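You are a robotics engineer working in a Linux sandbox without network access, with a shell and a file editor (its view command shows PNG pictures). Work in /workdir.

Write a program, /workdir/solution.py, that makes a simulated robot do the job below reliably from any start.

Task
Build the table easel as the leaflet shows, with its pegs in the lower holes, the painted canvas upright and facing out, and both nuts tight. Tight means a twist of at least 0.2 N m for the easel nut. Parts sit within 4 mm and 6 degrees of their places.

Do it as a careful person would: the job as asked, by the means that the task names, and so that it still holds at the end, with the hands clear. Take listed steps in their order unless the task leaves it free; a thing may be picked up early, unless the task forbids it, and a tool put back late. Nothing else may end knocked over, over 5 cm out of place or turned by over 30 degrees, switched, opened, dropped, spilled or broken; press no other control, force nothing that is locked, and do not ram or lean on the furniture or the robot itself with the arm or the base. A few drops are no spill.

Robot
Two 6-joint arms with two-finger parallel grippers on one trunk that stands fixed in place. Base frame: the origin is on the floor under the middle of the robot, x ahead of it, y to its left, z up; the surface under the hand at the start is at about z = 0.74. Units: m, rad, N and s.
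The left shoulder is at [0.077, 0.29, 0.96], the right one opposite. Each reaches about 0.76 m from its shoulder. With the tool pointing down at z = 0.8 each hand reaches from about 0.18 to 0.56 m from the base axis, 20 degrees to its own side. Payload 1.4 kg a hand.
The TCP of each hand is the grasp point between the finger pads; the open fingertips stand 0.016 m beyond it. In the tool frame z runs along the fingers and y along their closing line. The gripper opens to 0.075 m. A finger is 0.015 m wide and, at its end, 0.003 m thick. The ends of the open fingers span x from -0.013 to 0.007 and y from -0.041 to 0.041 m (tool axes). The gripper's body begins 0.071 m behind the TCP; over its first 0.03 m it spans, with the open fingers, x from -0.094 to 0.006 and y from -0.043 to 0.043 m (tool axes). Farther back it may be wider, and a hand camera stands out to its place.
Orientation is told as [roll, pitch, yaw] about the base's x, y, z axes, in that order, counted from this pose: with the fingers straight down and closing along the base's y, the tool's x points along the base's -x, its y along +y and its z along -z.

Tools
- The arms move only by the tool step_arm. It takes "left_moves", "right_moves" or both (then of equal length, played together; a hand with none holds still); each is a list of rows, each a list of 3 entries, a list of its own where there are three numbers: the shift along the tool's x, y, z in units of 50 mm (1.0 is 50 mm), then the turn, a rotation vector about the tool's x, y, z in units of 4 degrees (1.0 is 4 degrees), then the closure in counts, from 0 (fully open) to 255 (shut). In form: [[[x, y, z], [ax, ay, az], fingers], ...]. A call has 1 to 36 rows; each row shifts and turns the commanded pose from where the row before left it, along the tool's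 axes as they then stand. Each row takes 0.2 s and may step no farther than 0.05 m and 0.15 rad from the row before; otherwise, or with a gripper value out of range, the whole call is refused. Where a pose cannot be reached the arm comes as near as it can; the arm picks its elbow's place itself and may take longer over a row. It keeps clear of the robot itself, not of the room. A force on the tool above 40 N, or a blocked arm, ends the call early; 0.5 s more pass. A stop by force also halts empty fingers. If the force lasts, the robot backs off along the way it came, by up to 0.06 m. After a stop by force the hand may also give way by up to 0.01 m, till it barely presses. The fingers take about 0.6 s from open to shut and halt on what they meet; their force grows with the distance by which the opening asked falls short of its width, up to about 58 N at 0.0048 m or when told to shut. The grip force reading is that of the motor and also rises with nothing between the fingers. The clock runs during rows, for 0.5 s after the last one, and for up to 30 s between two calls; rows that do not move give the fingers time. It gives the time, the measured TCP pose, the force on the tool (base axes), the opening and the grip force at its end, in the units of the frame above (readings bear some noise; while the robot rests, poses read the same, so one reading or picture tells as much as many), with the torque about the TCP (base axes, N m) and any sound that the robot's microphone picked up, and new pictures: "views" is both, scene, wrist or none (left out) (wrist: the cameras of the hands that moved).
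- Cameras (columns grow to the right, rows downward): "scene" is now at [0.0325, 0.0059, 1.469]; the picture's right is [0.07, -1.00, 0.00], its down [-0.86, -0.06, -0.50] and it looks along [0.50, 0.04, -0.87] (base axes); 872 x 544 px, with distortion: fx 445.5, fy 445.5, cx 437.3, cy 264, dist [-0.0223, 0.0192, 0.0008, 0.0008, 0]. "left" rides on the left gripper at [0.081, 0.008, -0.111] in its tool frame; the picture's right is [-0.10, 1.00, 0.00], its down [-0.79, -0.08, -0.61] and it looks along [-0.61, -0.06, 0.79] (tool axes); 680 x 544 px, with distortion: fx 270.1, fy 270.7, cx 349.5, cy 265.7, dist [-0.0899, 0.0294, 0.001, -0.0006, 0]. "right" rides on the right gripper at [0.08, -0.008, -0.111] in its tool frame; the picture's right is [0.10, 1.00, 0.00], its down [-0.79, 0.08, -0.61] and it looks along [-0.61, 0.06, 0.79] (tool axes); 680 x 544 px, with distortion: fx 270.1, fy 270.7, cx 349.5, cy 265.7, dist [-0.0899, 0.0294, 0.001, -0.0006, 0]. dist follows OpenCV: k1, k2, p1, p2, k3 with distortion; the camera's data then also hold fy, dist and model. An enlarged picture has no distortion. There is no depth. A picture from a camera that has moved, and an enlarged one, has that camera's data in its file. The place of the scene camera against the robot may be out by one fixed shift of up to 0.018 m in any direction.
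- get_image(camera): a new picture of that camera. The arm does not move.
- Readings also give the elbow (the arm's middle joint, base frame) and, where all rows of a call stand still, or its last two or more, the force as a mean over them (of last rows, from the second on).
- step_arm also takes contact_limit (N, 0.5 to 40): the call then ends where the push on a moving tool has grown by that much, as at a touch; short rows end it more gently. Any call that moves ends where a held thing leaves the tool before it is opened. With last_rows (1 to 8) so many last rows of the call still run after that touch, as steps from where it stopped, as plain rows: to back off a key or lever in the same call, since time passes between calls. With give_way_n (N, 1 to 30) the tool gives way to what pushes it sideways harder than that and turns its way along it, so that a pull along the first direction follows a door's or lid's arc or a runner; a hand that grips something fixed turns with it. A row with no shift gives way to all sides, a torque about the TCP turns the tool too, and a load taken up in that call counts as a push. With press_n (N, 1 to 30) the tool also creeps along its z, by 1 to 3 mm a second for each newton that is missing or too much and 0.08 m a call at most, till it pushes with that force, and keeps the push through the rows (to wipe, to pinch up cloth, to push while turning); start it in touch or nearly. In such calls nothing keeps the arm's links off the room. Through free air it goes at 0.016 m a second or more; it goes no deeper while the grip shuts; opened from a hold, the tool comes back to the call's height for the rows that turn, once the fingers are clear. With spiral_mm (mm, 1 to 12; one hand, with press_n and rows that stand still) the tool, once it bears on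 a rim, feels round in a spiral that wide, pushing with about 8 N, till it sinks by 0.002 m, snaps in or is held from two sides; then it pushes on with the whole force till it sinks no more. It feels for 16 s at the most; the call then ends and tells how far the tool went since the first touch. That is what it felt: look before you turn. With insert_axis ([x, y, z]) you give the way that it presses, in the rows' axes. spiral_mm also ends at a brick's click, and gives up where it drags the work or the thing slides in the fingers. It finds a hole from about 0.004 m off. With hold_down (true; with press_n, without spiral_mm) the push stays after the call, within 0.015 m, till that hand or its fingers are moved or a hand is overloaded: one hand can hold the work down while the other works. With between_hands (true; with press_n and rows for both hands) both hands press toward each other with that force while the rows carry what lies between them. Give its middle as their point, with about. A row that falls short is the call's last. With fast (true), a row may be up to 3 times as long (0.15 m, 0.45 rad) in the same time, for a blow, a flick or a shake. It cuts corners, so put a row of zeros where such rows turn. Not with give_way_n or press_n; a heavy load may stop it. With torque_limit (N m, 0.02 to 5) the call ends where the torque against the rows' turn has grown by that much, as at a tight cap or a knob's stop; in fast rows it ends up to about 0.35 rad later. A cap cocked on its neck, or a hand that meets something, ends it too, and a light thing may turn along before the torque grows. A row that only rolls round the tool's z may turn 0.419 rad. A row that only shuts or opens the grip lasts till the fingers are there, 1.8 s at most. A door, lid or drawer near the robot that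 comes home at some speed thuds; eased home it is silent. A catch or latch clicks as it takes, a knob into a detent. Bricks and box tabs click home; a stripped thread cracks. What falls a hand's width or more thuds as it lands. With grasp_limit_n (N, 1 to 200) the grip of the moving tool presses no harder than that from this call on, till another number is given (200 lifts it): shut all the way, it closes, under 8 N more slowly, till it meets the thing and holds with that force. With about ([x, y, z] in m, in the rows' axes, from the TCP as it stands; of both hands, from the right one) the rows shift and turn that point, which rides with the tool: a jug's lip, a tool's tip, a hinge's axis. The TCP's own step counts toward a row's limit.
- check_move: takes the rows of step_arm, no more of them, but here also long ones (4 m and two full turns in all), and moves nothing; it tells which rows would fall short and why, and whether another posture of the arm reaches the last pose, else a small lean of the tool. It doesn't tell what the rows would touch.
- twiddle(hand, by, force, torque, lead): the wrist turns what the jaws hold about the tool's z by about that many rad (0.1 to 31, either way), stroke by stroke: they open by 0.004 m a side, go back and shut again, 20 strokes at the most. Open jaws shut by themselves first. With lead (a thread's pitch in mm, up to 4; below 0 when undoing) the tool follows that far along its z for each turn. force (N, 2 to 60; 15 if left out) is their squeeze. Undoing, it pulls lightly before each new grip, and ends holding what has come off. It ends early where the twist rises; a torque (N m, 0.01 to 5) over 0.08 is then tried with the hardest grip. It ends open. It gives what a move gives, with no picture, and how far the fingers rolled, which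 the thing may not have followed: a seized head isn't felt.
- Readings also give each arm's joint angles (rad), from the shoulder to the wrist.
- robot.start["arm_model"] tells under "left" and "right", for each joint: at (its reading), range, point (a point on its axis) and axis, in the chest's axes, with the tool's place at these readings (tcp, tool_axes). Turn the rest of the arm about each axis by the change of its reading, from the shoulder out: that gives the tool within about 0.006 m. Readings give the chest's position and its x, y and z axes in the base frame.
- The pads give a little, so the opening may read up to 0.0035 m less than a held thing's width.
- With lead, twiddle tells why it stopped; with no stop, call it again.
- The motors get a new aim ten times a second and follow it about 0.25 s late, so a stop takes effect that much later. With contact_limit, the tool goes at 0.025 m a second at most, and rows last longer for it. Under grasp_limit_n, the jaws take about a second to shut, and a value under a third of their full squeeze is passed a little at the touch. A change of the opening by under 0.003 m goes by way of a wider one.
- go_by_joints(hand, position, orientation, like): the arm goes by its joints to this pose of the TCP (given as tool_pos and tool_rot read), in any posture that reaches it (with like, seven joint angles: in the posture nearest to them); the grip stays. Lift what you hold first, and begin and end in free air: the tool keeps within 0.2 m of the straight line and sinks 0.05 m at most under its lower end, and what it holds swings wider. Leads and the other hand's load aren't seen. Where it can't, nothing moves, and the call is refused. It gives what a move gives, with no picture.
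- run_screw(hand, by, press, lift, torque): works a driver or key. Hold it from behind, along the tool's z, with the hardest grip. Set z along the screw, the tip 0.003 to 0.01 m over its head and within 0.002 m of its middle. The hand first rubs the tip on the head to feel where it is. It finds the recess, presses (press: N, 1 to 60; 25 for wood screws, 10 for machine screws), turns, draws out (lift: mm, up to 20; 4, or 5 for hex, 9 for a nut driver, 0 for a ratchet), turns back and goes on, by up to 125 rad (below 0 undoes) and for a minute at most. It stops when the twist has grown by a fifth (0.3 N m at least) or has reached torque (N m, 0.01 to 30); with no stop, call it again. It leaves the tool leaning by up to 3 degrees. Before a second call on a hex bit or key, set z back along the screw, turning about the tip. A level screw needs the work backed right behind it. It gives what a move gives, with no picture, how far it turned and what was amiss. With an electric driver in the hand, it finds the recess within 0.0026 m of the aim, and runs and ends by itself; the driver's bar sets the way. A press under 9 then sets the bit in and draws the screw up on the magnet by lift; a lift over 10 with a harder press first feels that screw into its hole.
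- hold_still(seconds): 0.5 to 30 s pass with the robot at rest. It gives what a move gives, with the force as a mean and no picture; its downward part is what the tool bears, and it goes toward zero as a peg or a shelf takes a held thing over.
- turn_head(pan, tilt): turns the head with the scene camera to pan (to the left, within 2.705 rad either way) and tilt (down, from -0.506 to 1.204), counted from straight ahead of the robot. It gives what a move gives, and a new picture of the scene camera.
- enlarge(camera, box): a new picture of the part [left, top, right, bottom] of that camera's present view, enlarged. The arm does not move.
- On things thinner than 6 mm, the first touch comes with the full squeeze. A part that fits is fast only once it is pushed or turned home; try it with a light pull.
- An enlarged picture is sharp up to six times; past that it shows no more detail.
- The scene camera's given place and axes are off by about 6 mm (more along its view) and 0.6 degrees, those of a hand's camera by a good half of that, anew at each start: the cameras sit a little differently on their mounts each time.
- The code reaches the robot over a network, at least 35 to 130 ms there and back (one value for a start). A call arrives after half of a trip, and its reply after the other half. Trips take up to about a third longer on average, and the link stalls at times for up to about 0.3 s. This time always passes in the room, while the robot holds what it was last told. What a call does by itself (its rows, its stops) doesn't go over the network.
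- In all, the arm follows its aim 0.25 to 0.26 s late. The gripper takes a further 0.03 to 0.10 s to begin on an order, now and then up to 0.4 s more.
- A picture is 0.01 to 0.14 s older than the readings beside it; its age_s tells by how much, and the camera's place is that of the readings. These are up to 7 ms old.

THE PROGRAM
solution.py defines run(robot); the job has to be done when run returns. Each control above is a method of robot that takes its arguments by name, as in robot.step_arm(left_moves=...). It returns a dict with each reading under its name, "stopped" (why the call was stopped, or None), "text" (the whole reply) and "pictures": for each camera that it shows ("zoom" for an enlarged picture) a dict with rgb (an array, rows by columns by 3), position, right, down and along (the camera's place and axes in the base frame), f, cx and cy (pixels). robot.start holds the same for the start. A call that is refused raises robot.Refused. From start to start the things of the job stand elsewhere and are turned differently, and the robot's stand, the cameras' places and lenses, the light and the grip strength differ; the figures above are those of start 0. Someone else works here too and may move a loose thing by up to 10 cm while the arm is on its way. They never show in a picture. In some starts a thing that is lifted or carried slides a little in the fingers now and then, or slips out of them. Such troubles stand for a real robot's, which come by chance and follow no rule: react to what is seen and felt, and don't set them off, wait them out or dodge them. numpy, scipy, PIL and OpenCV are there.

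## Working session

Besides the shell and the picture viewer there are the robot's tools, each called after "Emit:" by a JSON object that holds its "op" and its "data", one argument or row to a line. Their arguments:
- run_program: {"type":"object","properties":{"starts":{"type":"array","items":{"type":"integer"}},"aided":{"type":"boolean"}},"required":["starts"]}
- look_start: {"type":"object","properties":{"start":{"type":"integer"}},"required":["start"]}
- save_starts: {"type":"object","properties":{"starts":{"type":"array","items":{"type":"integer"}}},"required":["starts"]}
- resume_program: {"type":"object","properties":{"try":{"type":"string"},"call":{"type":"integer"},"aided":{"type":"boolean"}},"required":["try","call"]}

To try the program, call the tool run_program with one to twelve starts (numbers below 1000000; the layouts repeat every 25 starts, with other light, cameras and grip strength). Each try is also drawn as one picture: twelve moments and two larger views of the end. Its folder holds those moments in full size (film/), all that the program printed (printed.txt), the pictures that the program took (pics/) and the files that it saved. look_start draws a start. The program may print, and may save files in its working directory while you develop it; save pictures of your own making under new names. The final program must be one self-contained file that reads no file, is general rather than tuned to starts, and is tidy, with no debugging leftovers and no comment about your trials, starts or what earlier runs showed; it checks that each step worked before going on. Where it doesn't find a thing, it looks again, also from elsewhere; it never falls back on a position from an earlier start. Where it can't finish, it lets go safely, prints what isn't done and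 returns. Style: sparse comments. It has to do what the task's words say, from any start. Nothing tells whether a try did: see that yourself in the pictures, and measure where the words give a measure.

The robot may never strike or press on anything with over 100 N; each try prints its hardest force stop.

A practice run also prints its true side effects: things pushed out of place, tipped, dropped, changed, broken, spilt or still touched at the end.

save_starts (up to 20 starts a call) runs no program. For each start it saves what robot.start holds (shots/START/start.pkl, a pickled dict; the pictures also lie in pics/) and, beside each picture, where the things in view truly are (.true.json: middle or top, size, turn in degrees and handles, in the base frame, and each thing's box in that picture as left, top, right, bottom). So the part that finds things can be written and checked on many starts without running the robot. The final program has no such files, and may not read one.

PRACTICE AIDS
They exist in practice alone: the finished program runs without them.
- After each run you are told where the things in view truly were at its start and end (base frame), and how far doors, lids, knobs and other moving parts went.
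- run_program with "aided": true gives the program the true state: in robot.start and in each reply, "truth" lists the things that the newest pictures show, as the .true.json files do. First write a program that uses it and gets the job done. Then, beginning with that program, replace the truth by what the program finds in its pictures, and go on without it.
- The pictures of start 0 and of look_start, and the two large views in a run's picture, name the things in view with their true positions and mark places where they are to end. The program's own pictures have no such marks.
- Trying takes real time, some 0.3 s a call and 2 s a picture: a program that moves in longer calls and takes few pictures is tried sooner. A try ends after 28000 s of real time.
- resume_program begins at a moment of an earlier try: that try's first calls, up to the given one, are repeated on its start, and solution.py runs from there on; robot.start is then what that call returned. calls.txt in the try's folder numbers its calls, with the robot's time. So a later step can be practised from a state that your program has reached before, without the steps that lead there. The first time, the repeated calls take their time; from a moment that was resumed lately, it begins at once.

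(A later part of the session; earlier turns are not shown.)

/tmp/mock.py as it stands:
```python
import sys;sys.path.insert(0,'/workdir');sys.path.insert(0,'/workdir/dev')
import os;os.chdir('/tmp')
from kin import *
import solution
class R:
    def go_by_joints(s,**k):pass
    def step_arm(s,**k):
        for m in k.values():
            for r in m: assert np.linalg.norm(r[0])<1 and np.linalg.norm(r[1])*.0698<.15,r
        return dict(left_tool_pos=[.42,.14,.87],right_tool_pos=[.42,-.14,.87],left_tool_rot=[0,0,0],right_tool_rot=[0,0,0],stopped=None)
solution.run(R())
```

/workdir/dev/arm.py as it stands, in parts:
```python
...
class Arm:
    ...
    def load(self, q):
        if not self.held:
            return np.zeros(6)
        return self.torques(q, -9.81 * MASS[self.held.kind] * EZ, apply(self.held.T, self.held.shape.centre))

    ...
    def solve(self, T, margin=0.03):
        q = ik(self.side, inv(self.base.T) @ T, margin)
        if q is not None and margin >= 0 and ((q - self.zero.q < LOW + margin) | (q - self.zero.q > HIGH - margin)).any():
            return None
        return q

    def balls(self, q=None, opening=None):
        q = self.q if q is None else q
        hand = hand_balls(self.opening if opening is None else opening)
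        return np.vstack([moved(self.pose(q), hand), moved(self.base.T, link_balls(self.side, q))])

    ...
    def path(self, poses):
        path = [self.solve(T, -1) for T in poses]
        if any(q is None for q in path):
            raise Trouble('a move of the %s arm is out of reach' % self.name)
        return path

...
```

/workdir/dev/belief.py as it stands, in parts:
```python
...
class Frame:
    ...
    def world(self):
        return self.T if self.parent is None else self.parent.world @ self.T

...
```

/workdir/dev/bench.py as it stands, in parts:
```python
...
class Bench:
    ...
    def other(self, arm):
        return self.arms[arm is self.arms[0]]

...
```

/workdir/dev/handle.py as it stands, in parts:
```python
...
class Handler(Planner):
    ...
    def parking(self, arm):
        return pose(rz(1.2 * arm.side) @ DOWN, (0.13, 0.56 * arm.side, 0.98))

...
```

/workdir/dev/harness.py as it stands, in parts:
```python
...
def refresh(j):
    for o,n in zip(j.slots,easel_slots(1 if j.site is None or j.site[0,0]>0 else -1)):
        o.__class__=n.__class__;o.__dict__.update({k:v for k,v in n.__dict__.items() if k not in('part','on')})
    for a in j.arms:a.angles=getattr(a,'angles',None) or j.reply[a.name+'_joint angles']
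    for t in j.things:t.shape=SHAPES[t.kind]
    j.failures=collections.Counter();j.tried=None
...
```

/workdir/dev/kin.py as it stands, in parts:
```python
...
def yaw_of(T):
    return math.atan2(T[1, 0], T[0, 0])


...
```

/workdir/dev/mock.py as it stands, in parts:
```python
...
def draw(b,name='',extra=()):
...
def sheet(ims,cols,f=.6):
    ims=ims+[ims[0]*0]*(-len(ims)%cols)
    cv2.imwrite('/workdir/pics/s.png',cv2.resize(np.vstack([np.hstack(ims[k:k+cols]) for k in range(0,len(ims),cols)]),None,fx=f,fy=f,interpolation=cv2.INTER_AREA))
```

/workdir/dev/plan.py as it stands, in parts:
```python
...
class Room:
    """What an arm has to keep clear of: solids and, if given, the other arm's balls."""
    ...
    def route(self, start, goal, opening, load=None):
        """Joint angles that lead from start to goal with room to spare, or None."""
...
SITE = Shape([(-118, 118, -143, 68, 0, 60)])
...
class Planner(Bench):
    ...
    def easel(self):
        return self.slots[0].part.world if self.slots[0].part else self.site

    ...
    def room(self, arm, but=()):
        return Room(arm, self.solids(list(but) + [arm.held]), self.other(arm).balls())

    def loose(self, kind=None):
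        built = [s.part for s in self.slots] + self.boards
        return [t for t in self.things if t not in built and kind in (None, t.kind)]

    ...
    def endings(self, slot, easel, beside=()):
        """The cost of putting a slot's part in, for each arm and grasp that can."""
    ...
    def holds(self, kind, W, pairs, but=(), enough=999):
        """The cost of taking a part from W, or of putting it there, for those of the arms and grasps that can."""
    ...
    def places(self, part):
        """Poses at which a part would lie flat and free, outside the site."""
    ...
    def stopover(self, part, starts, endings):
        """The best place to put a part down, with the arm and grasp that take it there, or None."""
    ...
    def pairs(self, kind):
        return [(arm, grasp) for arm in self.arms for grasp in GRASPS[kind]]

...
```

```bash
cd /workdir; export OMP_NUM_THREADS=1 OPENBLAS_NUM_THREADS=1; cat > dev/ck.py <<'E'
from mock import *
from harness import *
import glob,re
def cks(run):return sorted(int(re.findall(r'ck_(\d+)',f)[0]) for f in glob.glob(f'/workdir/runs/{run}/ck_*.pkl'))
def ck(run,n=None):
    n=cks(run)[-1] if n is None else max(k for k in cks(run) if k<=n)
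    j=pickle.load(open(f'/workdir/runs/{run}/ck_{n}.pkl','rb'));refresh(j);j.note=lambda *w,**k:print(*map(fmt,w));return j
def show(j,name,extra=()):
    im=draw(j,name,[(j.easel,SITE)]+list(extra))
    for a in j.arms:
        for b in a.balls()[::3]:
            cv2.circle(im,(int(679-(b[1]+.76)/.002-0.5+10),int(419-50-(b[0]-.12)/.002)),max(1,int(b[3]/.002)),(90,200,90),1)
    return im
E
cat > /tmp/a1.py <<'E'
import sys;sys.path.insert(0,'/workdir/dev')
from ck import *
sheet([show(ck('036_start%d'%s,n),s) for s,n in [(0,None),(2,None),(3,32),(4,531),(6,None),(7,62),(8,None),(9,None),(10,None),(11,615),(1,486),(5,416)]],3,.85)
E
python /tmp/a1.py; rm -rf runs/036_start[37]/pics/[1-9]???* runs/036_start[37]/ov/????.jpg; grep -v '036_start[37]"' runs/marks.txt > /tmp/mk; mv /tmp/mk runs/marks.txt; df -h /workdir | tail -1
```

```text
/dev/vda        252G   17G   65G  21% /
```

View /workdir/pics/s.png

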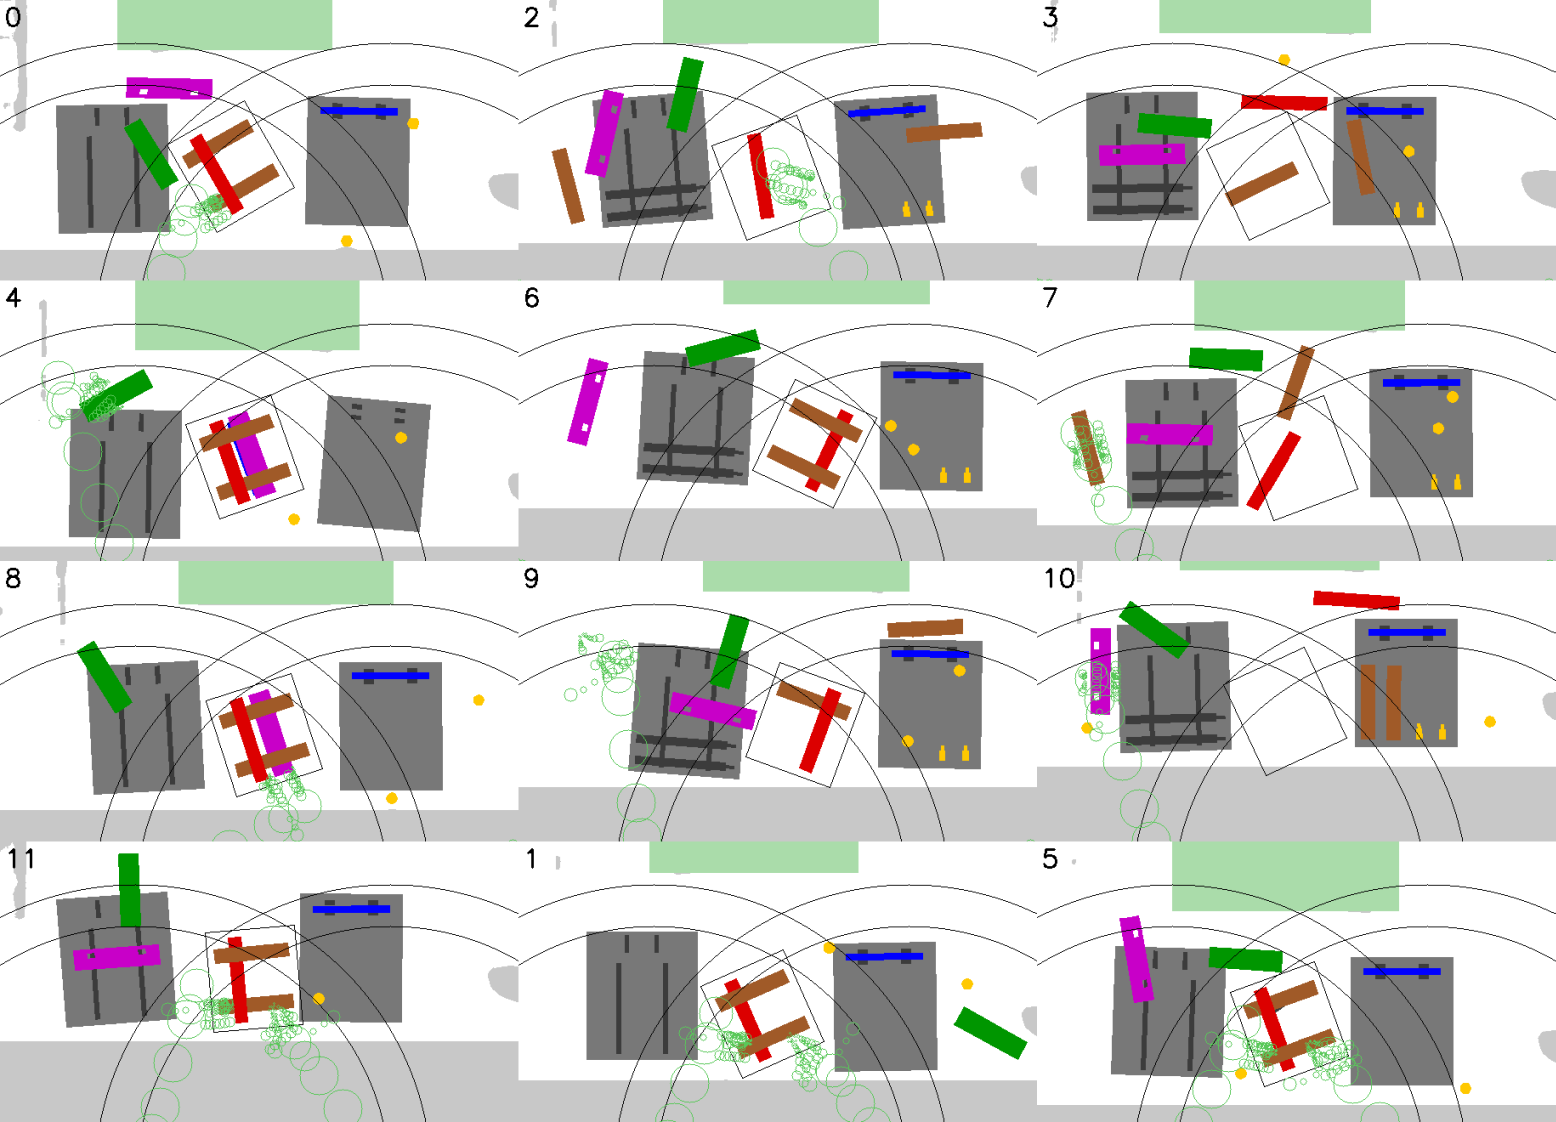

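```bash
cd /workdir; export OMP_NUM_THREADS=1 OPENBLAS_NUM_THREADS=1; cat > /tmp/a2.py <<'E'
import sys;sys.path.insert(0,'/workdir/dev')
from ck import *
def gs(g):return '(%.0f,%.0f)t%.0f'%(g.T[0,3]*1e3,g.T[1,3]*1e3,math.degrees(math.acos(-g.T[2,2])))
for s,n,kind in eval(sys.argv[1]):
    j=ck('036_start%d'%s,n);slot=next(x for x in j.slots if x.kind==kind and x.part is None);t0=time.time()
    E=j.endings(slot,j.easel)
    print('==',s,kind,'easel',j.easel[:2,3],'%.0f'%math.degrees(yaw_of(j.easel)),'endings',len(E),collections.Counter(a.name for a,g in E),[a.name[0]+gs(g) for a,g in sorted(E,key=E.get)[:8]])
    for p in j.loose(kind):
        st=j.holds(kind,p.world,j.pairs(kind),[p]);pl=j.places(p)
        print('  part',p.middle,'tilt %.0f'%math.degrees(math.acos(p.world[2,2])),'starts',len(st),[a.name[0]+gs(g) for a,g in sorted(st,key=st.get)[:6]],'places',len(pl),'direct',len(j.holds(kind,p.world,E,[p])))
        if st:r=j.stopover(p,st,E);print('  stop',r and (r[0].name,r[2][:3,3]),'%.0fs'%(time.time()-t0))
E
python /tmp/a2.py "[(3,32,'foot'),(7,62,'foot'),(11,615,'ledge'),(0,None,'ledge')]" > /tmp/o1 & python /tmp/a2.py "[(1,486,'ledge'),(5,416,'ledge'),(6,None,'upright'),(4,531,'head'),(10,117,'ledge')]" > /tmp/o2; wait; cat /tmp/o1 /tmp/o2
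```

```text
== 3 foot easel [0.43 0.11] 25 endings 11 Counter({'left': 11}) ['l(0,33)t0', 'l(0,37)t15', 'l(0,103)t15', 'l(0,107)t30', 'l(0,-23)t15', 'l(0,109)t40', 'l(0,-19)t30', 'l(0,-17)t40']
  part [0.4273 0.0916 0.7657] tilt 0 starts 41 ['l(0,-63)t30', 'l(0,-41)t30', 'l(0,17)t40', 'l(0,-43)t40', 'l(0,-59)t15', 'l(0,19)t30'] places 4010 direct 0
  stop None 1s
  part [ 0.4896 -0.1421  0.772 ] tilt 0 starts 19 ['r(0,16)t50', 'r(0,-63)t30', 'r(0,-41)t30', 'r(0,17)t40', 'r(0,-43)t40', 'r(0,-59)t15'] places 4373 direct 0
  stop ('right', array([ 0.45  , -0.2135,  0.746 ])) 2s
== 7 foot easel [0.43 0.04] 20 endings 8 Counter({'left': 8}) ['l(0,37)t15', 'l(0,103)t15', 'l(0,107)t30', 'l(0,109)t40', 'l(0,-19)t30', 'l(0,-17)t40', 'l(0,-41)t30', 'l(0,-39)t40']
  part [0.4653 0.4999 0.7678] tilt 1 starts 17 ['l(0,43)t40', 'l(0,107)t30', 'l(0,41)t30', 'l(0,103)t15', 'l(0,44)t50', 'l(0,-17)t40'] places 3964 direct 8
  stop ('left', array([0.4727, 0.5061, 0.74  ])) 1s
  part [0.6188 0.011  0.7658] tilt 0 starts 7 ['l(0,-65)t40', 'l(0,-43)t40', 'l(0,-63)t30', 'l(0,-41)t30', 'l(0,17)t40', 'r(0,-65)t40'] places 3493 direct 0
  stop None 1s
== 11 ledge easel [0.5338 0.0597] 5 endings 18 Counter({'left': 9, 'right': 9}) ['l(-93,-9)t46', 'r(-93,-9)t46', 'l(-83,-9)t53', 'r(-83,-9)t53', 'l(-94,-9)t53', 'l(-103,-9)t46', 'l(-70,-9)t60', 'r(-94,-9)t53']
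  part [0.5869 0.3453 0.7643] tilt 1 starts 0 [] places 1478 direct 0
== 0 ledge easel [0.4501 0.1098] 30 endings 29 Counter({'left': 20, 'right': 9}) ['l(-87,-9)t40', 'l(-77,-9)t46', 'l(-93,-9)t46', 'r(-93,-9)t46', 'l(-88,-9)t46', 'l(-66,-9)t53', 'l(-97,-9)t40', 'r(-83,-9)t53']
  part [0.6516 0.2219 0.7503] tilt 0 starts 0 [] places 3240 direct 0
== 1 ledge easel [0.439  0.0799] 24 endings 32 Counter({'left': 23, 'right': 9}) ['l(-87,-9)t40', 'l(-77,-9)t46', 'r(-93,-9)t46', 'l(-88,-9)t46', 'l(-93,-9)t46', 'l(-66,-9)t53', 'l(-42,-9)t60', 'l(-97,-9)t40']
== 5 ledge easel [0.4177 0.0613] 20 endings 26 Counter({'left': 17, 'right': 9}) ['l(-87,-9)t40', 'l(-77,-9)t46', 'r(-93,-9)t46', 'l(-88,-9)t46', 'l(-66,-9)t53', 'l(-93,-9)t46', 'l(-42,-9)t60', 'l(-97,-9)t40']
  part [0.5832 0.3854 0.7597] tilt 5 starts 46 ['l(93,-9)t46', 'l(70,-9)t53', 'l(82,-9)t46', 'l(102,-9)t40', 'l(103,-9)t46', 'l(45,-9)t53'] places 4253 direct 0
  stop None 1s
== 6 upright easel [ 0.4598 -0.1107] 155 endings 24 Counter({'right': 24}) ['r(0,8)t70', 'r(0,-8)t70', 'r(0,7)t80', 'r(0,-7)t80', 'r(0,8)t60', 'r(0,-8)t60', 'r(0,8)t70', 'r(0,-8)t70']
  part [0.411  0.2103 0.7605] tilt 90 starts 48 ['l(0,-6)t110', 'l(0,-6)t100', 'l(0,-7)t90', 'l(0,-8)t120', 'l(0,-6)t100', 'l(0,-8)t110'] places 1507 direct 0
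  stop None 1s
  part [0.461  0.2076 0.7605] tilt 90 starts 46 ['l(0,-5)t120', 'l(0,-6)t110', 'l(0,-8)t120', 'l(0,-6)t110', 'l(0,-6)t100', 'l(0,-8)t110'] places 1529 direct 0
  stop None 2s
== 4 head easel [0.432  0.0788] 19 endings 69 Counter({'left': 51, 'right': 18}) ['l(-7,-8)t15', 'l(-11,-8)t30', 'l(-32,-8)t15', 'l(-13,-8)t40', 'l(-36,-8)t30', 'l(14,-8)t30', 'l(18,-8)t15', 'r(-13,-8)t40']
  part [0.5884 0.3469 0.7508] tilt 16 starts 0 [] places 5162 direct 0
== 10 ledge easel [0.49 0.07] 25 endings 32 Counter({'left': 23, 'right': 9}) ['l(-87,-9)t40', 'l(-77,-9)t46', 'r(-93,-9)t46', 'l(-93,-9)t46', 'l(-88,-9)t46', 'l(-66,-9)t53', 'r(-83,-9)t53', 'l(-97,-9)t40']
  part [0.5594 0.2267 0.7635] tilt 6 starts 101 ['l(-15,-9)t53', 'l(45,-9)t53', 'l(44,-9)t46', 'l(14,-9)t46', 'l(69,-9)t46', 'l(70,-9)t53'] places 843 direct 0
  stop None 1s
```

```bash
cd /workdir/runs; echo 2; awk '$1>=80 && $1<=110' 036_start2/all.txt | cut -c1-150; echo 1; awk '$1>=835' 036_start1/all.txt | cut -c1-150 | head -50
```

```text
2
84 164s down [0.2 -0.8 0.2|-0.1 -0.0 0.1]
88 167s   pic 16 upright board OK n222 q0.91 c0.7 [-0.4 1.7 0.5|0.0 -0.1 -0.0]
88 167s   pic 16 upright OK n79 q0.92 c1.0 [-0.3 -0.0 0.1|0.4 0.2 0.1]
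88 167s   pic 16 upright OK n115 q0.97 c0.5 [-0.2 0.1 0.1|0.2 0.1 0.2]
88 167s   pic 16 ledge OK n70 q0.98 c0.4 [-0.4 -0.2 -0.1|-0.2 -0.0 0.0]
88 167s   pic 16 head OK n72 q0.96 c0.6 [-0.9 0.3 0.1|0.1 -0.0 0.0]
88 167s   pic 16 foot OK n125 q1.00 c0.2 [-0.3 0.2 -0.3|0.2 -0.0 0.0]
88 167s MARK aside 00:08:42 cpu 19 rss 273
88 167s aside nut right [ 0.375 -0.19   0.746] 0
94 186s   pic 17 canvas board OK n84 q0.81 c9.5 [1.1 -9.8 -0.0|-0.6 -0.5 0.4]
94 186s   pic 17 rail BAD n207 q0.52 c22.7 [0.4 6.9 8.0|1.6 0.1 0.6]
94 186s   pic 17 peg BAD n27 q0.58 c3.7 [0.7 -4.1 -0.0|-0.2 -0.1 -0.1]
94 186s   pic 17 peg OK n22 q0.77 c6.4 [-0.6 -4.6 3.4|-0.6 -0.3 -0.3]
94 186s   pic 17 nut BAD n59 q0.42 c16.9 [-7.2 3.3 2.6|-0.4 0.1 0.6]
95 186s   pic 18 nut BAD n159 q0.27 c19.7 [-7.0 4.1 2.1|-1.8 -0.4 0.5]
95 186s TROUBLE a part is not where it was
95 186s MARK trouble 00:09:08 cpu 21 rss 273
95 186s MARK recovered 00:09:08 cpu 21 rss 273
104 197s   pic 19 upright OK n211 q0.93 c0.4 [0.8 -1.9 0.5|-0.4 -0.2 -0.3]
104 197s   pic 19 upright OK n201 q0.97 c0.3 [1.0 -1.5 0.5|-0.4 -0.2 -0.2]
104 197s   pic 19 peg OK n29 q0.96 c0.0 [0.6 0.6 -1.4|0.2 -0.0 0.0]
104 197s   pic 19 peg OK n30 q0.94 c0.3 [1.9 1.5 -3.4|0.4 -0.0 -0.4]
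104 197s   pic 19 canvas OK n151 q1.00 c0.1 [0.5 1.0 -0.7|0.2 -0.1 -0.1]
104 197s   pic 19 ledge OK n228 q0.98 c0.4 [-0.6 -1.0 -1.3|0.3 0.3 -0.2]
104 197s   pic 19 foot OK n185 q0.97 c0.1 [-0.6 0.5 -0.7|0.2 0.0 -0.1]
104 197s   pic 19 rail OK n194 q0.96 c0.0 [0.0 0.0 -0.3|0.1 -0.1 0.1]
104 197s   pic 19 head OK n136 q1.00 c0.1 [-0.4 -0.2 -0.9|-0.2 0.1 -0.0]
104 197s   pic 19 foot OK n202 q0.98 c1.1 [1.2 -2.8 -3.1|-0.4 0.1 -0.2]
104 197s   pic 19 nut OK n63 q0.99 c0.0 [0.7 -0.1 -1.5|0.0 0.0 -0.1]
104 197s found [('nut', array([ 0.4109, -0.0574,  0.7473]))] missing ['nut']
104 197s aside nut right [ 0.375 -0.19   0.746] 0
108 211s   pic 20 upright board OK n67 q0.84 c14.8 [-5.9 -10.8 -8.5|-0.5 0.1 0.1]
108 211s   pic 20 ledge BAD n69 q0.62 c1.4 [0.9 -0.1 1.3|-0.7 0.2 -0.0]
108 211s   pic 20 rail BAD n104 q0.43 c13.4 [-3.3 -7.4 -1.7|0.3 -0.2 -0.2]
108 211s   pic 20 head BAD n91 q0.69 c4.6 [1.7 2.8 -0.2|-1.1 -0.1 -0.1]
108 211s   pic 20 nut BAD n53 q0.18 c0.6 [1.1 0.5 -0.6|0.7 -0.8 0.0]
109 211s   pic 21 nut BAD n160 q0.16 c12.9 [-4.6 -8.5 2.1|-0.4 -0.9 -0.2]
109 211s TROUBLE a part is not where it was
109 211s MARK trouble 00:09:55 cpu 24 rss 273
109 211s MARK recovered 00:09:55 cpu 24 rss 273
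1
837 1286s stroke -0.7134 0.0248
842 1291s   pic 187 nut OK n188 q0.86 c0.7 [1.1 -0.1 0.2|-0.2 0.4 -0.0]
842 1291s   pic 187 head OK n191 q0.83 c5.0 [0.2 0.7 0.2|0.9 -0.1 0.2]
842 1291s height [59.91    0.7523 17.6834] [-1.1022 -0.3419  4.4795] 2 0
849 1298s TROUBLE the fingers missed the nut
849 1298s MARK trouble 00:40:32 cpu 109 rss 273
857 1314s   pic 188 rail+foot.. OK n636 q0.83 c2.1 [-1.2 -2.2 0.8|-0.6 -0.1 -0.4]
857 1314s relocate True [0.438  0.0819 0.7401] 0.4341
857 1314s MARK recovered 00:40:54 cpu 109 rss 273
857 1314s TROUBLE a move of the right arm is out of reach
857 1314s MARK trouble 00:40:54 cpu 109 rss 273
858 1314s   pic 189 rail+foot.. OK n639 q0.84 c1.8 [-0.5 -0.6 0.9|-0.5 -0.1 0.0]
858 1314s relocate True [0.438  0.0819 0.7401] 0.4346
858 1314s MARK recovered 00:40:56 cpu 109 rss 273
858 1314s TROUBLE a move of the right arm is out of reach
858 1314s MARK trouble 00:40:56 cpu 109 rss 273
859 1314s   pic 190 rail+foot.. OK n640 q0.84 c1.8 [-0.5 -0.5 1.1|-0.5 -0.1 -0.0]
859 1314s relocate True [0.4382 0.0819 0.7401] 0.434
859 1314s MARK recovered 00:40:58 cpu 110 rss 273
859 1314s TROUBLE a move of the right arm is out of reach
859 1314s MARK trouble 00:40:58 cpu 110 rss 273
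860 1314s   pic 191 rail+foot.. OK n640 q0.84 c1.6 [-0.6 -0.5 1.0|-0.5 -0.1 0.0]
860 1314s relocate True [0.4382 0.0818 0.7401] 0.4345
860 1314s MARK recovered 00:41:00 cpu 110 rss 273
860 1314s TROUBLE a move of the right arm is out of reach
860 1314s MARK trouble 00:41:00 cpu 110 rss 273
861 1314s   pic 192 rail+foot.. OK n641 q0.83 c1.4 [-0.7 -0.5 1.1|-0.5 -0.0 0.0]
861 1314s relocate True [0.4381 0.0818 0.7401] 0.4345
861 1314s MARK recovered 00:41:02 cpu 110 rss 273
861 1314s TROUBLE a move of the right arm is out of reach
861 1314s MARK trouble 00:41:02 cpu 110 rss 273
862 1314s   pic 193 rail+foot.. OK n640 q0.83 c1.3 [-0.6 -0.5 1.1|-0.4 -0.0 0.0]
862 1314s relocate True [0.4382 0.0817 0.7401] 0.4346
862 1314s MARK recovered 00:41:04 cpu 111 rss 273
862 1314s TROUBLE a move of the right arm is out of reach
862 1314s MARK trouble 00:41:04 cpu 111 rss 273
862 1314s Traceback (most recent call last):
  File "/workdir/dev/harness.py", line 50, in start
    try:j.build()
        ~~~~~~~^^
  File "/workdir/dev/job.py", line 514, in build
    self.fill(slot)
    ~~~~~~~~~^^^^^^
  File "/workdir/dev/job.py", line 466, in fill
    self.screw(slot)
    ~~~~~~~~~~^^^^^^
  File "/workdir/dev/job.py", line 438, in screw
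    self.go(arm, arm.path([self.aim() @ shift(z=0.03) @ inv(self.aim()) @ T])[0], 0.037)
                 ~~~~~~~~^^^^^^^^^^^^^^^^^^^^^^^^^^^^^^^^^^^^^^^^^^^^^^^^^^^^
  File "/workdir/dev/arm.py", line 214, in path
```

```bash
cd /workdir; sed -n 60,149p dev/kin.py; cd runs; awk '$1>=9 && $1<=46' 036_start2/all.txt | cut -c1-120 | grep -v "^9 " | head -70; grep -A12 "^--- 84[6-9] " 036_start1/replies.txt | grep "^---\|right_gripper_w\|right_grasp"
```

```text
def wrap(a):
    return (a + np.pi) % (2 * np.pi) - np.pi


def yaw_of(T):
    return math.atan2(T[1, 0], T[0, 0])


def gap(A, B):
    return np.linalg.norm(A[:3, 3] - B[:3, 3]), np.linalg.norm(rotvec(A[:3, :3].T @ B[:3, :3]))


def blend(A, B, t):
    return pose(A[:3, :3] @ rot(t * rotvec(A[:3, :3].T @ B[:3, :3])), A[:3, 3] + t * (B[:3, 3] - A[:3, 3]))


SIDE = {'left': 1, 'right': -1}
UPPER, FORE, FORE_UP, WRIST, HAND, CRANK = 0.264, 0.245, 0.06, 0.074, 0.1663, 0.044
LOW = np.array([-2.55, -1.535, -1.535, -3.106, -1.535, -2.059])
HIGH = np.array([2.55, 2.059, 1.483, -0.035, 1.535, 2.059])


def chain(side, q):
    """Tool pose, a point on each joint's axis, and the axes."""
    R1 = rz(q[0])
    p1 = np.array([0.06, 0.3 * side, 0.92])
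    p2 = p1 + R1 @ (0.02, 0, 0.04)
    R2 = R1 @ ry(q[1])
    p3 = p2 + R2[:, 2] * UPPER
    R3 = R2 @ ry(q[2])
    p4 = p3 + R3 @ (FORE, 0, FORE_UP)
    R4 = R3 @ ry(q[3])
    p5 = p4 - R4[:, 2] * WRIST
    R6 = R4 @ rx(q[4]) @ rz(q[5])
    T = pose(R6 @ DOWN, p5 - R6 @ (CRANK, 0, HAND))
    return T, np.array([p1, p2, p3, p4, p5, p5]), np.array([EZ, R1[:, 1], R1[:, 1], R1[:, 1], R4[:, 0], R6[:, 2]])


def fk(side, q):
    return chain(side, q)[0]


def jacobian(side, q):
    T, P, A = chain(side, q)
    return np.vstack([np.cross(A, T[:3, 3] - P).T, A.T])


def ik(side, T, margin=0.):
    """Elbow-up joint angles for a tool pose, or None."""
    R = T[:3, :3] @ DOWN
    w = T[:3, 3] + R @ (CRANK, 0, HAND) - (0.06, 0.3 * side, 0.96)
    q1 = math.atan2(w[1], w[0])
    M = rz(-q1) @ R
    q5 = -math.asin(max(-1., min(1., M[1, 2])))
    pitch = math.atan2(M[0, 2], M[2, 2])
    q6 = math.atan2(M[1, 0], M[1, 1])
    r = math.hypot(w[0], w[1]) - 0.02 + WRIST * math.sin(pitch)
    z = w[2] + WRIST * math.cos(pitch)
    fore = math.hypot(FORE, FORE_UP)
    c = (r * r + z * z - UPPER ** 2 - fore ** 2) / (2 * UPPER * fore)
    if abs(c) > 1 or (margin > 0 and c > math.cos(min(0.45, 6 * margin))):
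        return None
    bend = math.acos(c)
    q2 = math.atan2(r, z) - math.atan2(fore * math.sin(bend), UPPER + fore * c)
    q3 = bend - math.atan2(FORE, FORE_UP)
    q = np.array([q1, q2, q3, pitch - q2 - q3, q5, q6])
    if margin >= 0 and ((q < LOW + margin).any() or (q > HIGH - margin).any()):
        return None
    return q


def read_pose(reply, name):
    a = reply[name + '_tool_rot']
    return pose(rz(a[2]) @ ry(a[1]) @ rx(a[0]) @ DOWN, reply[name + '_tool_pos'])


def read_joints(reply, name):
    j, s = reply[name + '_joint angles'], SIDE[name]
    return np.array([-s * j[0], j[1], j[3] - np.pi / 2, j[4] - np.pi / 2, s * (j[5] - np.pi / 2), s * j[6]])


def euler_of(T):
    R = T[:3, :3] @ DOWN
    return [math.atan2(R[2, 1], R[2, 2]), -math.asin(max(-1., min(1., R[2, 0]))), math.atan2(R[1, 0], R[0, 0])]


def row_between(A, B, fingers):
    D = inv(A) @ B
    return [(D[:3, 3] / 0.05).tolist(), (rotvec(D[:3, :3]) / math.radians(4)).tolist(), int(fingers)]
12 18s   pic 2 upright board OK n225 q0.77 c2.6 [9.9 -24.7 -4.0|-3.7 -0.3 -0.7]
12 18s   pic 2 canvas board OK n19 q1.00 c0.6 [-0.4 3.7 -1.9|-0.3 0.1 0.3]
12 18s   pic 2 upright OK n48 q0.96 c3.2 [-3.7 -0.2 2.2|-0.1 0.1 0.2]
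12 18s   pic 2 upright OK n153 q0.93 c1.8 [0.0 -1.1 -1.1|0.0 0.2 -0.4]
12 18s   pic 2 canvas OK n16 q1.00 c0.3 [0.1 -0.6 -0.6|0.0 0.1 -0.0]
12 18s   pic 2 ledge OK n120 q0.95 c1.9 [-0.4 -0.4 -2.3|0.1 -0.5 0.1]
12 18s   pic 2 rail OK n123 q0.92 c2.4 [0.4 -0.3 -1.6|0.4 0.3 0.1]
12 18s   pic 2 foot OK n105 q0.96 c1.0 [-0.7 -0.3 -0.9|0.2 -0.1 0.1]
12 18s   pic 2 head OK n53 q0.98 c0.2 [0.2 0.0 0.4|0.2 0.0 -0.1]
15 23s   pic 3 upright board OK n282 q0.89 c0.5 [-1.2 1.2 0.2|-0.2 0.2 0.2]
15 23s   pic 3 canvas board BAD n11 q1.00 c0.8 [-0.6 1.1 -2.4|0.1 0.2 0.1]
15 23s   pic 3 upright OK n124 q1.00 c0.4 [0.4 -0.7 -0.2|-0.0 -0.0 0.1]
15 23s   pic 3 upright OK n133 q0.84 c0.1 [0.0 0.1 -0.0|-0.0 -0.0 0.1]
15 23s   pic 3 ledge OK n106 q0.95 c1.3 [-0.3 -1.0 -1.2|0.0 -0.1 0.1]
15 23s   pic 3 rail OK n54 q0.98 c1.5 [0.3 0.2 -1.0|0.2 0.1 0.1]
15 23s   pic 3 head OK n70 q1.00 c0.2 [-0.1 -0.1 -0.1|0.2 -0.0 -0.0]
15 23s   pic 3 peg OK n17 q0.92 c0.6 [2.1 0.3 -1.6|0.4 0.1 -0.0]
15 23s   pic 3 peg BAD n12 q0.76 c0.1 [0.6 0.1 -0.0|-0.0 -0.0 -0.0]
18 30s   pic 4 upright board OK n238 q0.95 c0.4 [0.0 -0.3 1.3|0.0 -0.0 -0.2]
18 30s   pic 4 canvas board OK n101 q0.92 c0.3 [0.6 -0.4 -0.8|0.2 -0.0 -0.0]
18 30s   pic 4 upright OK n105 q0.99 c0.9 [-0.0 -0.1 -0.5|-0.1 0.1 -0.2]
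18 30s   pic 4 upright OK n124 q0.98 c1.0 [0.4 -1.0 0.3|-0.1 0.0 0.1]
18 30s   pic 4 canvas OK n82 q0.99 c0.9 [1.5 0.7 -0.0|0.2 -0.1 -0.1]
18 30s   pic 4 ledge OK n128 q0.96 c0.9 [0.5 0.2 0.6|-0.2 -0.1 0.0]
18 30s   pic 4 rail OK n116 q0.97 c1.0 [0.1 0.2 -0.4|0.2 -0.0 -0.0]
18 30s   pic 4 foot OK n89 q0.94 c0.6 [-0.1 1.2 0.2|-0.1 -0.0 0.1]
18 30s   pic 4 foot OK n90 q0.95 c0.5 [-0.2 -0.9 -0.6|0.0 -0.1 -0.0]
18 30s   pic 4 head OK n31 q0.90 c0.1 [-0.3 -0.0 -0.0|0.0 -0.0 -0.0]
18 30s   pic 4 nut OK n55 q1.00 c0.7 [-0.2 1.0 -0.0|0.5 0.2 0.0]
23 45s   pic 5 canvas board OK n80 q0.91 c11.8 [6.8 14.6 -5.4|-3.4 -0.1 4.0]
23 45s   pic 5 canvas BAD n53 q0.29 c0.2 [-0.6 -0.2 1.0|0.1 -0.1 0.1]
23 45s   pic 5 rail BAD n105 q0.45 c4.5 [3.2 -0.3 -5.7|-0.7 0.7 -0.7]
23 45s   pic 5 foot BAD n87 q0.47 c1.2 [0.8 -0.3 -1.0|-0.4 0.3 -0.3]
23 45s   pic 5 foot BAD n99 q0.29 c5.3 [-3.8 -0.5 -4.4|-0.2 0.6 -0.1]
23 45s   pic 5 head BAD n44 q0.38 c6.0 [-0.5 2.8 -13.2|1.2 -0.2 -0.1]
23 45s   pic 5 peg BAD n36 q0.33 c0.0 [-0.0 0.3 0.2|-0.0 0.0 0.0]
23 45s   pic 5 peg BAD n38 q0.33 c0.6 [-1.2 -1.6 0.1|-0.0 -0.0 -0.5]
23 45s   pic 5 nut BAD n46 q0.51 c1.5 [2.0 1.5 2.5|0.5 0.3 -0.1]
26 51s   pic 6 upright board OK n39 q0.78 c10.5 [-0.6 -8.3 -16.5|-0.2 -1.9 1.0]
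26 51s   pic 6 canvas board BAD n125 q0.48 c2.8 [2.1 -5.9 1.1|0.2 -0.1 -0.0]
26 51s   pic 6 upright BAD n6 q0.29 c0.6 [1.5 0.4 -0.3|-0.0 -0.0 0.0]
26 51s   pic 6 canvas BAD n106 q0.69 c40.1 [10.9 -12.8 -9.0|-0.7 -0.3 -0.8]
26 51s   pic 6 foot BAD n85 q0.67 c43.5 [24.7 5.4 -8.0|-0.6 0.6 -1.4]
26 51s   pic 6 foot BAD n67 q0.62 c16.0 [-11.4 -0.7 -6.0|0.8 -0.2 -0.3]
26 51s   pic 6 peg BAD n35 q0.28 c0.1 [-0.1 -1.1 -0.1|0.1 0.0 -0.1]
26 51s   pic 6 nut BAD n14 q0.59 c3.1 [-3.1 4.9 -1.1|0.0 -0.3 -0.2]
29 58s   pic 7 upright board OK n187 q0.72 c6.2 [1.1 4.1 -8.8|-0.6 -0.8 -0.5]
29 58s   pic 7 canvas board OK n148 q0.60 c1.8 [-1.7 -1.1 0.8|-0.4 -0.2 0.3]
29 58s   pic 7 upright BAD n48 q0.28 c2.2 [-2.6 -0.8 0.9|-0.0 0.1 -0.1]
29 58s   pic 7 canvas BAD n48 q0.33 c6.8 [4.2 0.6 -0.7|-0.0 0.1 -0.0]
29 58s   pic 7 ledge BAD n114 q0.55 c0.7 [-1.7 -0.2 0.2|0.2 0.1 -0.1]
29 58s   pic 7 rail BAD n110 q0.45 c2.2 [-1.4 -0.1 -1.4|0.2 -0.2 0.1]
29 58s   pic 7 foot BAD n125 q0.43 c0.7 [1.0 0.3 -0.9|0.0 0.1 -0.0]
29 58s   pic 7 foot BAD n97 q0.35 c3.6 [-2.5 -0.3 -1.4|0.1 -0.0 -0.1]
29 58s   pic 7 head BAD n69 q0.36 c2.5 [0.5 -1.3 2.4|-0.0 0.1 0.0]
29 58s   pic 7 nut BAD n47 q0.31 c0.5 [0.5 -0.9 -0.6|-0.0 0.0 0.0]
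34 75s   pic 8 foot BAD n75 q0.48 c10.0 [14.0 -4.7 -0.6|-0.0 -0.2 0.2]
34 75s   pic 8 peg BAD n40 q0.58 c24.5 [-1.3 -24.7 -2.1|0.2 0.3 0.7]
34 75s   pic 8 peg BAD n33 q0.47 c5.1 [-0.6 -10.9 -0.2|-0.4 0.1 -0.2]
35 75s found [] missing ['nut']
42 94s found [] missing ['nut']
45 104s   pic 9 upright board OK n234 q0.97 c1.1 [1.2 1.8 1.2|-0.2 -0.1 -0.1]
45 104s   pic 9 upright OK n50 q0.85 c0.0 [-0.2 -0.0 0.0|-0.0 0.0 0.1]
45 104s   pic 9 upright OK n50 q0.77 c0.3 [0.0 -0.1 0.3|-0.0 -0.0 0.2]
45 104s   pic 9 ledge OK n89 q0.95 c0.2 [-0.1 -0.0 -0.2|-0.2 -0.0 -0.0]
45 104s   pic 9 rail OK n96 q0.93 c1.8 [0.4 0.3 -0.6|-0.1 -0.0 0.1]
45 104s   pic 9 head OK n47 q1.00 c0.4 [-0.7 -0.4 -0.7|0.0 0.0 0.0]
46 104s found [] missing ['nut']
46 104s site [0.43 0.06 0.74] 0.3491
46 104s MARK prepared 00:06:45 cpu 15 rss 225
--- 846 go_by_joints
--- 847 step_arm
--- 848 step_arm
--- 849 step_arm
```

```bash
cd /workdir; export OMP_NUM_THREADS=1 OPENBLAS_NUM_THREADS=1; cat > /tmp/a3.py <<'E'
import sys;sys.path.insert(0,'/workdir/dev')
from ck import *
for s,n,k in [(8,487,0),(4,175,1),(11,272,0),(4,701,0)]:
    j=ck('036_start%d'%s,n);a=j.arms[k];r=j.room(a);g=a.solve(j.parking(a),-1);t0=time.time()
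    print(s,a.name,a.held and a.held.kind,a.T[:3,3],a.T[:3,2],a.q,'gap %.4f'%r.gap(a.q,a.opening,j.load(a)),'goal %.4f'%r.gap(g,a.opening),'other',j.other(a).T[:3,3])
    print('   route',r.route(a.q,g,a.opening) is not None,'%.1f'%(time.time()-t0),'without other',Room(a,r.solids).route(a.q,g,a.opening) is not None,Room(a,r.solids).gap(a.q,a.opening))
E
python /tmp/a3.py; grep -B12 "arm.Trouble" runs/036_start8/log.txt | grep File;  awk '$1>=265 && $1<=275' runs/036_start11/log.txt | cut -c1-150; awk '$1>=668 && $1<=705' runs/036_start4/log.txt | cut -c1-150
```

```text
8 left None [ 0.3483 -0.0482  0.8902] [ 0.7323  0.0967 -0.6741] [-1.0555  0.4665  0.1692 -1.0049  0.7342  1.3174] gap 0.0176 goal 0.0400 other [ 0.504  -0.1016  1.0276]
   route False 6.8 without other False 0.0175988198264616
4 right None [0.3924 0.0088 0.8017] [-0.1635  0.4604 -0.8726] [ 0.6809  0.7496 -0.0248 -0.8947  0.4903  1.1879] gap 0.0053 goal 0.0400 other [0.1292 0.5603 0.9814]
   route False 8.4 without other False 0.005338379393439402
11 left None [0.5768 0.1017 0.9027] [ 0.4344 -0.9007  0.0093] [-0.0976  0.8564  0.2921 -2.7191 -1.0236  0.0124] gap 0.0031 goal 0.0400 other [ 0.1302 -0.5607  0.9821]
   route False 7.6 without other False 0.003079090288338873
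4 left head [0.5804 0.3012 0.8069] [-0.0324  0.5123 -0.8582] [-0.2234  1.3498 -1.0333 -0.1391  0.5113 -1.4875] gap 0.0130 goal 0.0400 other [ 0.1285 -0.557   0.9817]
   route True 7.7 without other True 0.01299571631439593
  File "/workdir/dev/job.py", line 72, in fetch
  File "/workdir/dev/handle.py", line 204, in take
  File "/workdir/dev/handle.py", line 26, in park
  File "/workdir/dev/handle.py", line 18, in go
265 451s shove 0 0 0 [-0.5 0.6 1.5|-0.0 0.0 0.1] [-1.2  0.2  1.2]
269 454s placed [-0.7 0.7 1.1|-0.9 -0.0 0.1]
269 454s MARK done upright 00:15:59 cpu 34 rss 273
269 454s fetch upright left 0.3334 7 [ 0.     -0.0076  0.0946] [ 0.      0.9397 -0.342 ]
272 467s TROUBLE there is no way for the left arm
272 467s MARK trouble 00:16:18 cpu 41 rss 273
676 1123s MARK aside 00:35:09 cpu 106 rss 277
676 1123s aside head left [0.6078 0.2    0.7426] 1.571
696 1157s take head [-1.3 -1.0 2.3|0.5 0.0 0.3]
698 1159s width 0.0436 0.044
701 1162s feel 0.5 [0.5 -0.1 -0.9|-0.1 -1.0 0.1]
701 1162s TROUBLE there is no way for the left arm
701 1162s MARK trouble 00:36:16 cpu 114 rss 277
704 1170s relocate True [0.4313 0.0788 0.74  ] 0.3434
704 1170s MARK recovered 00:36:32 cpu 115 rss 277
704 1170s TROUBLE a move of the left arm is out of reach
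704 1170s MARK trouble 00:36:32 cpu 115 rss 277
```

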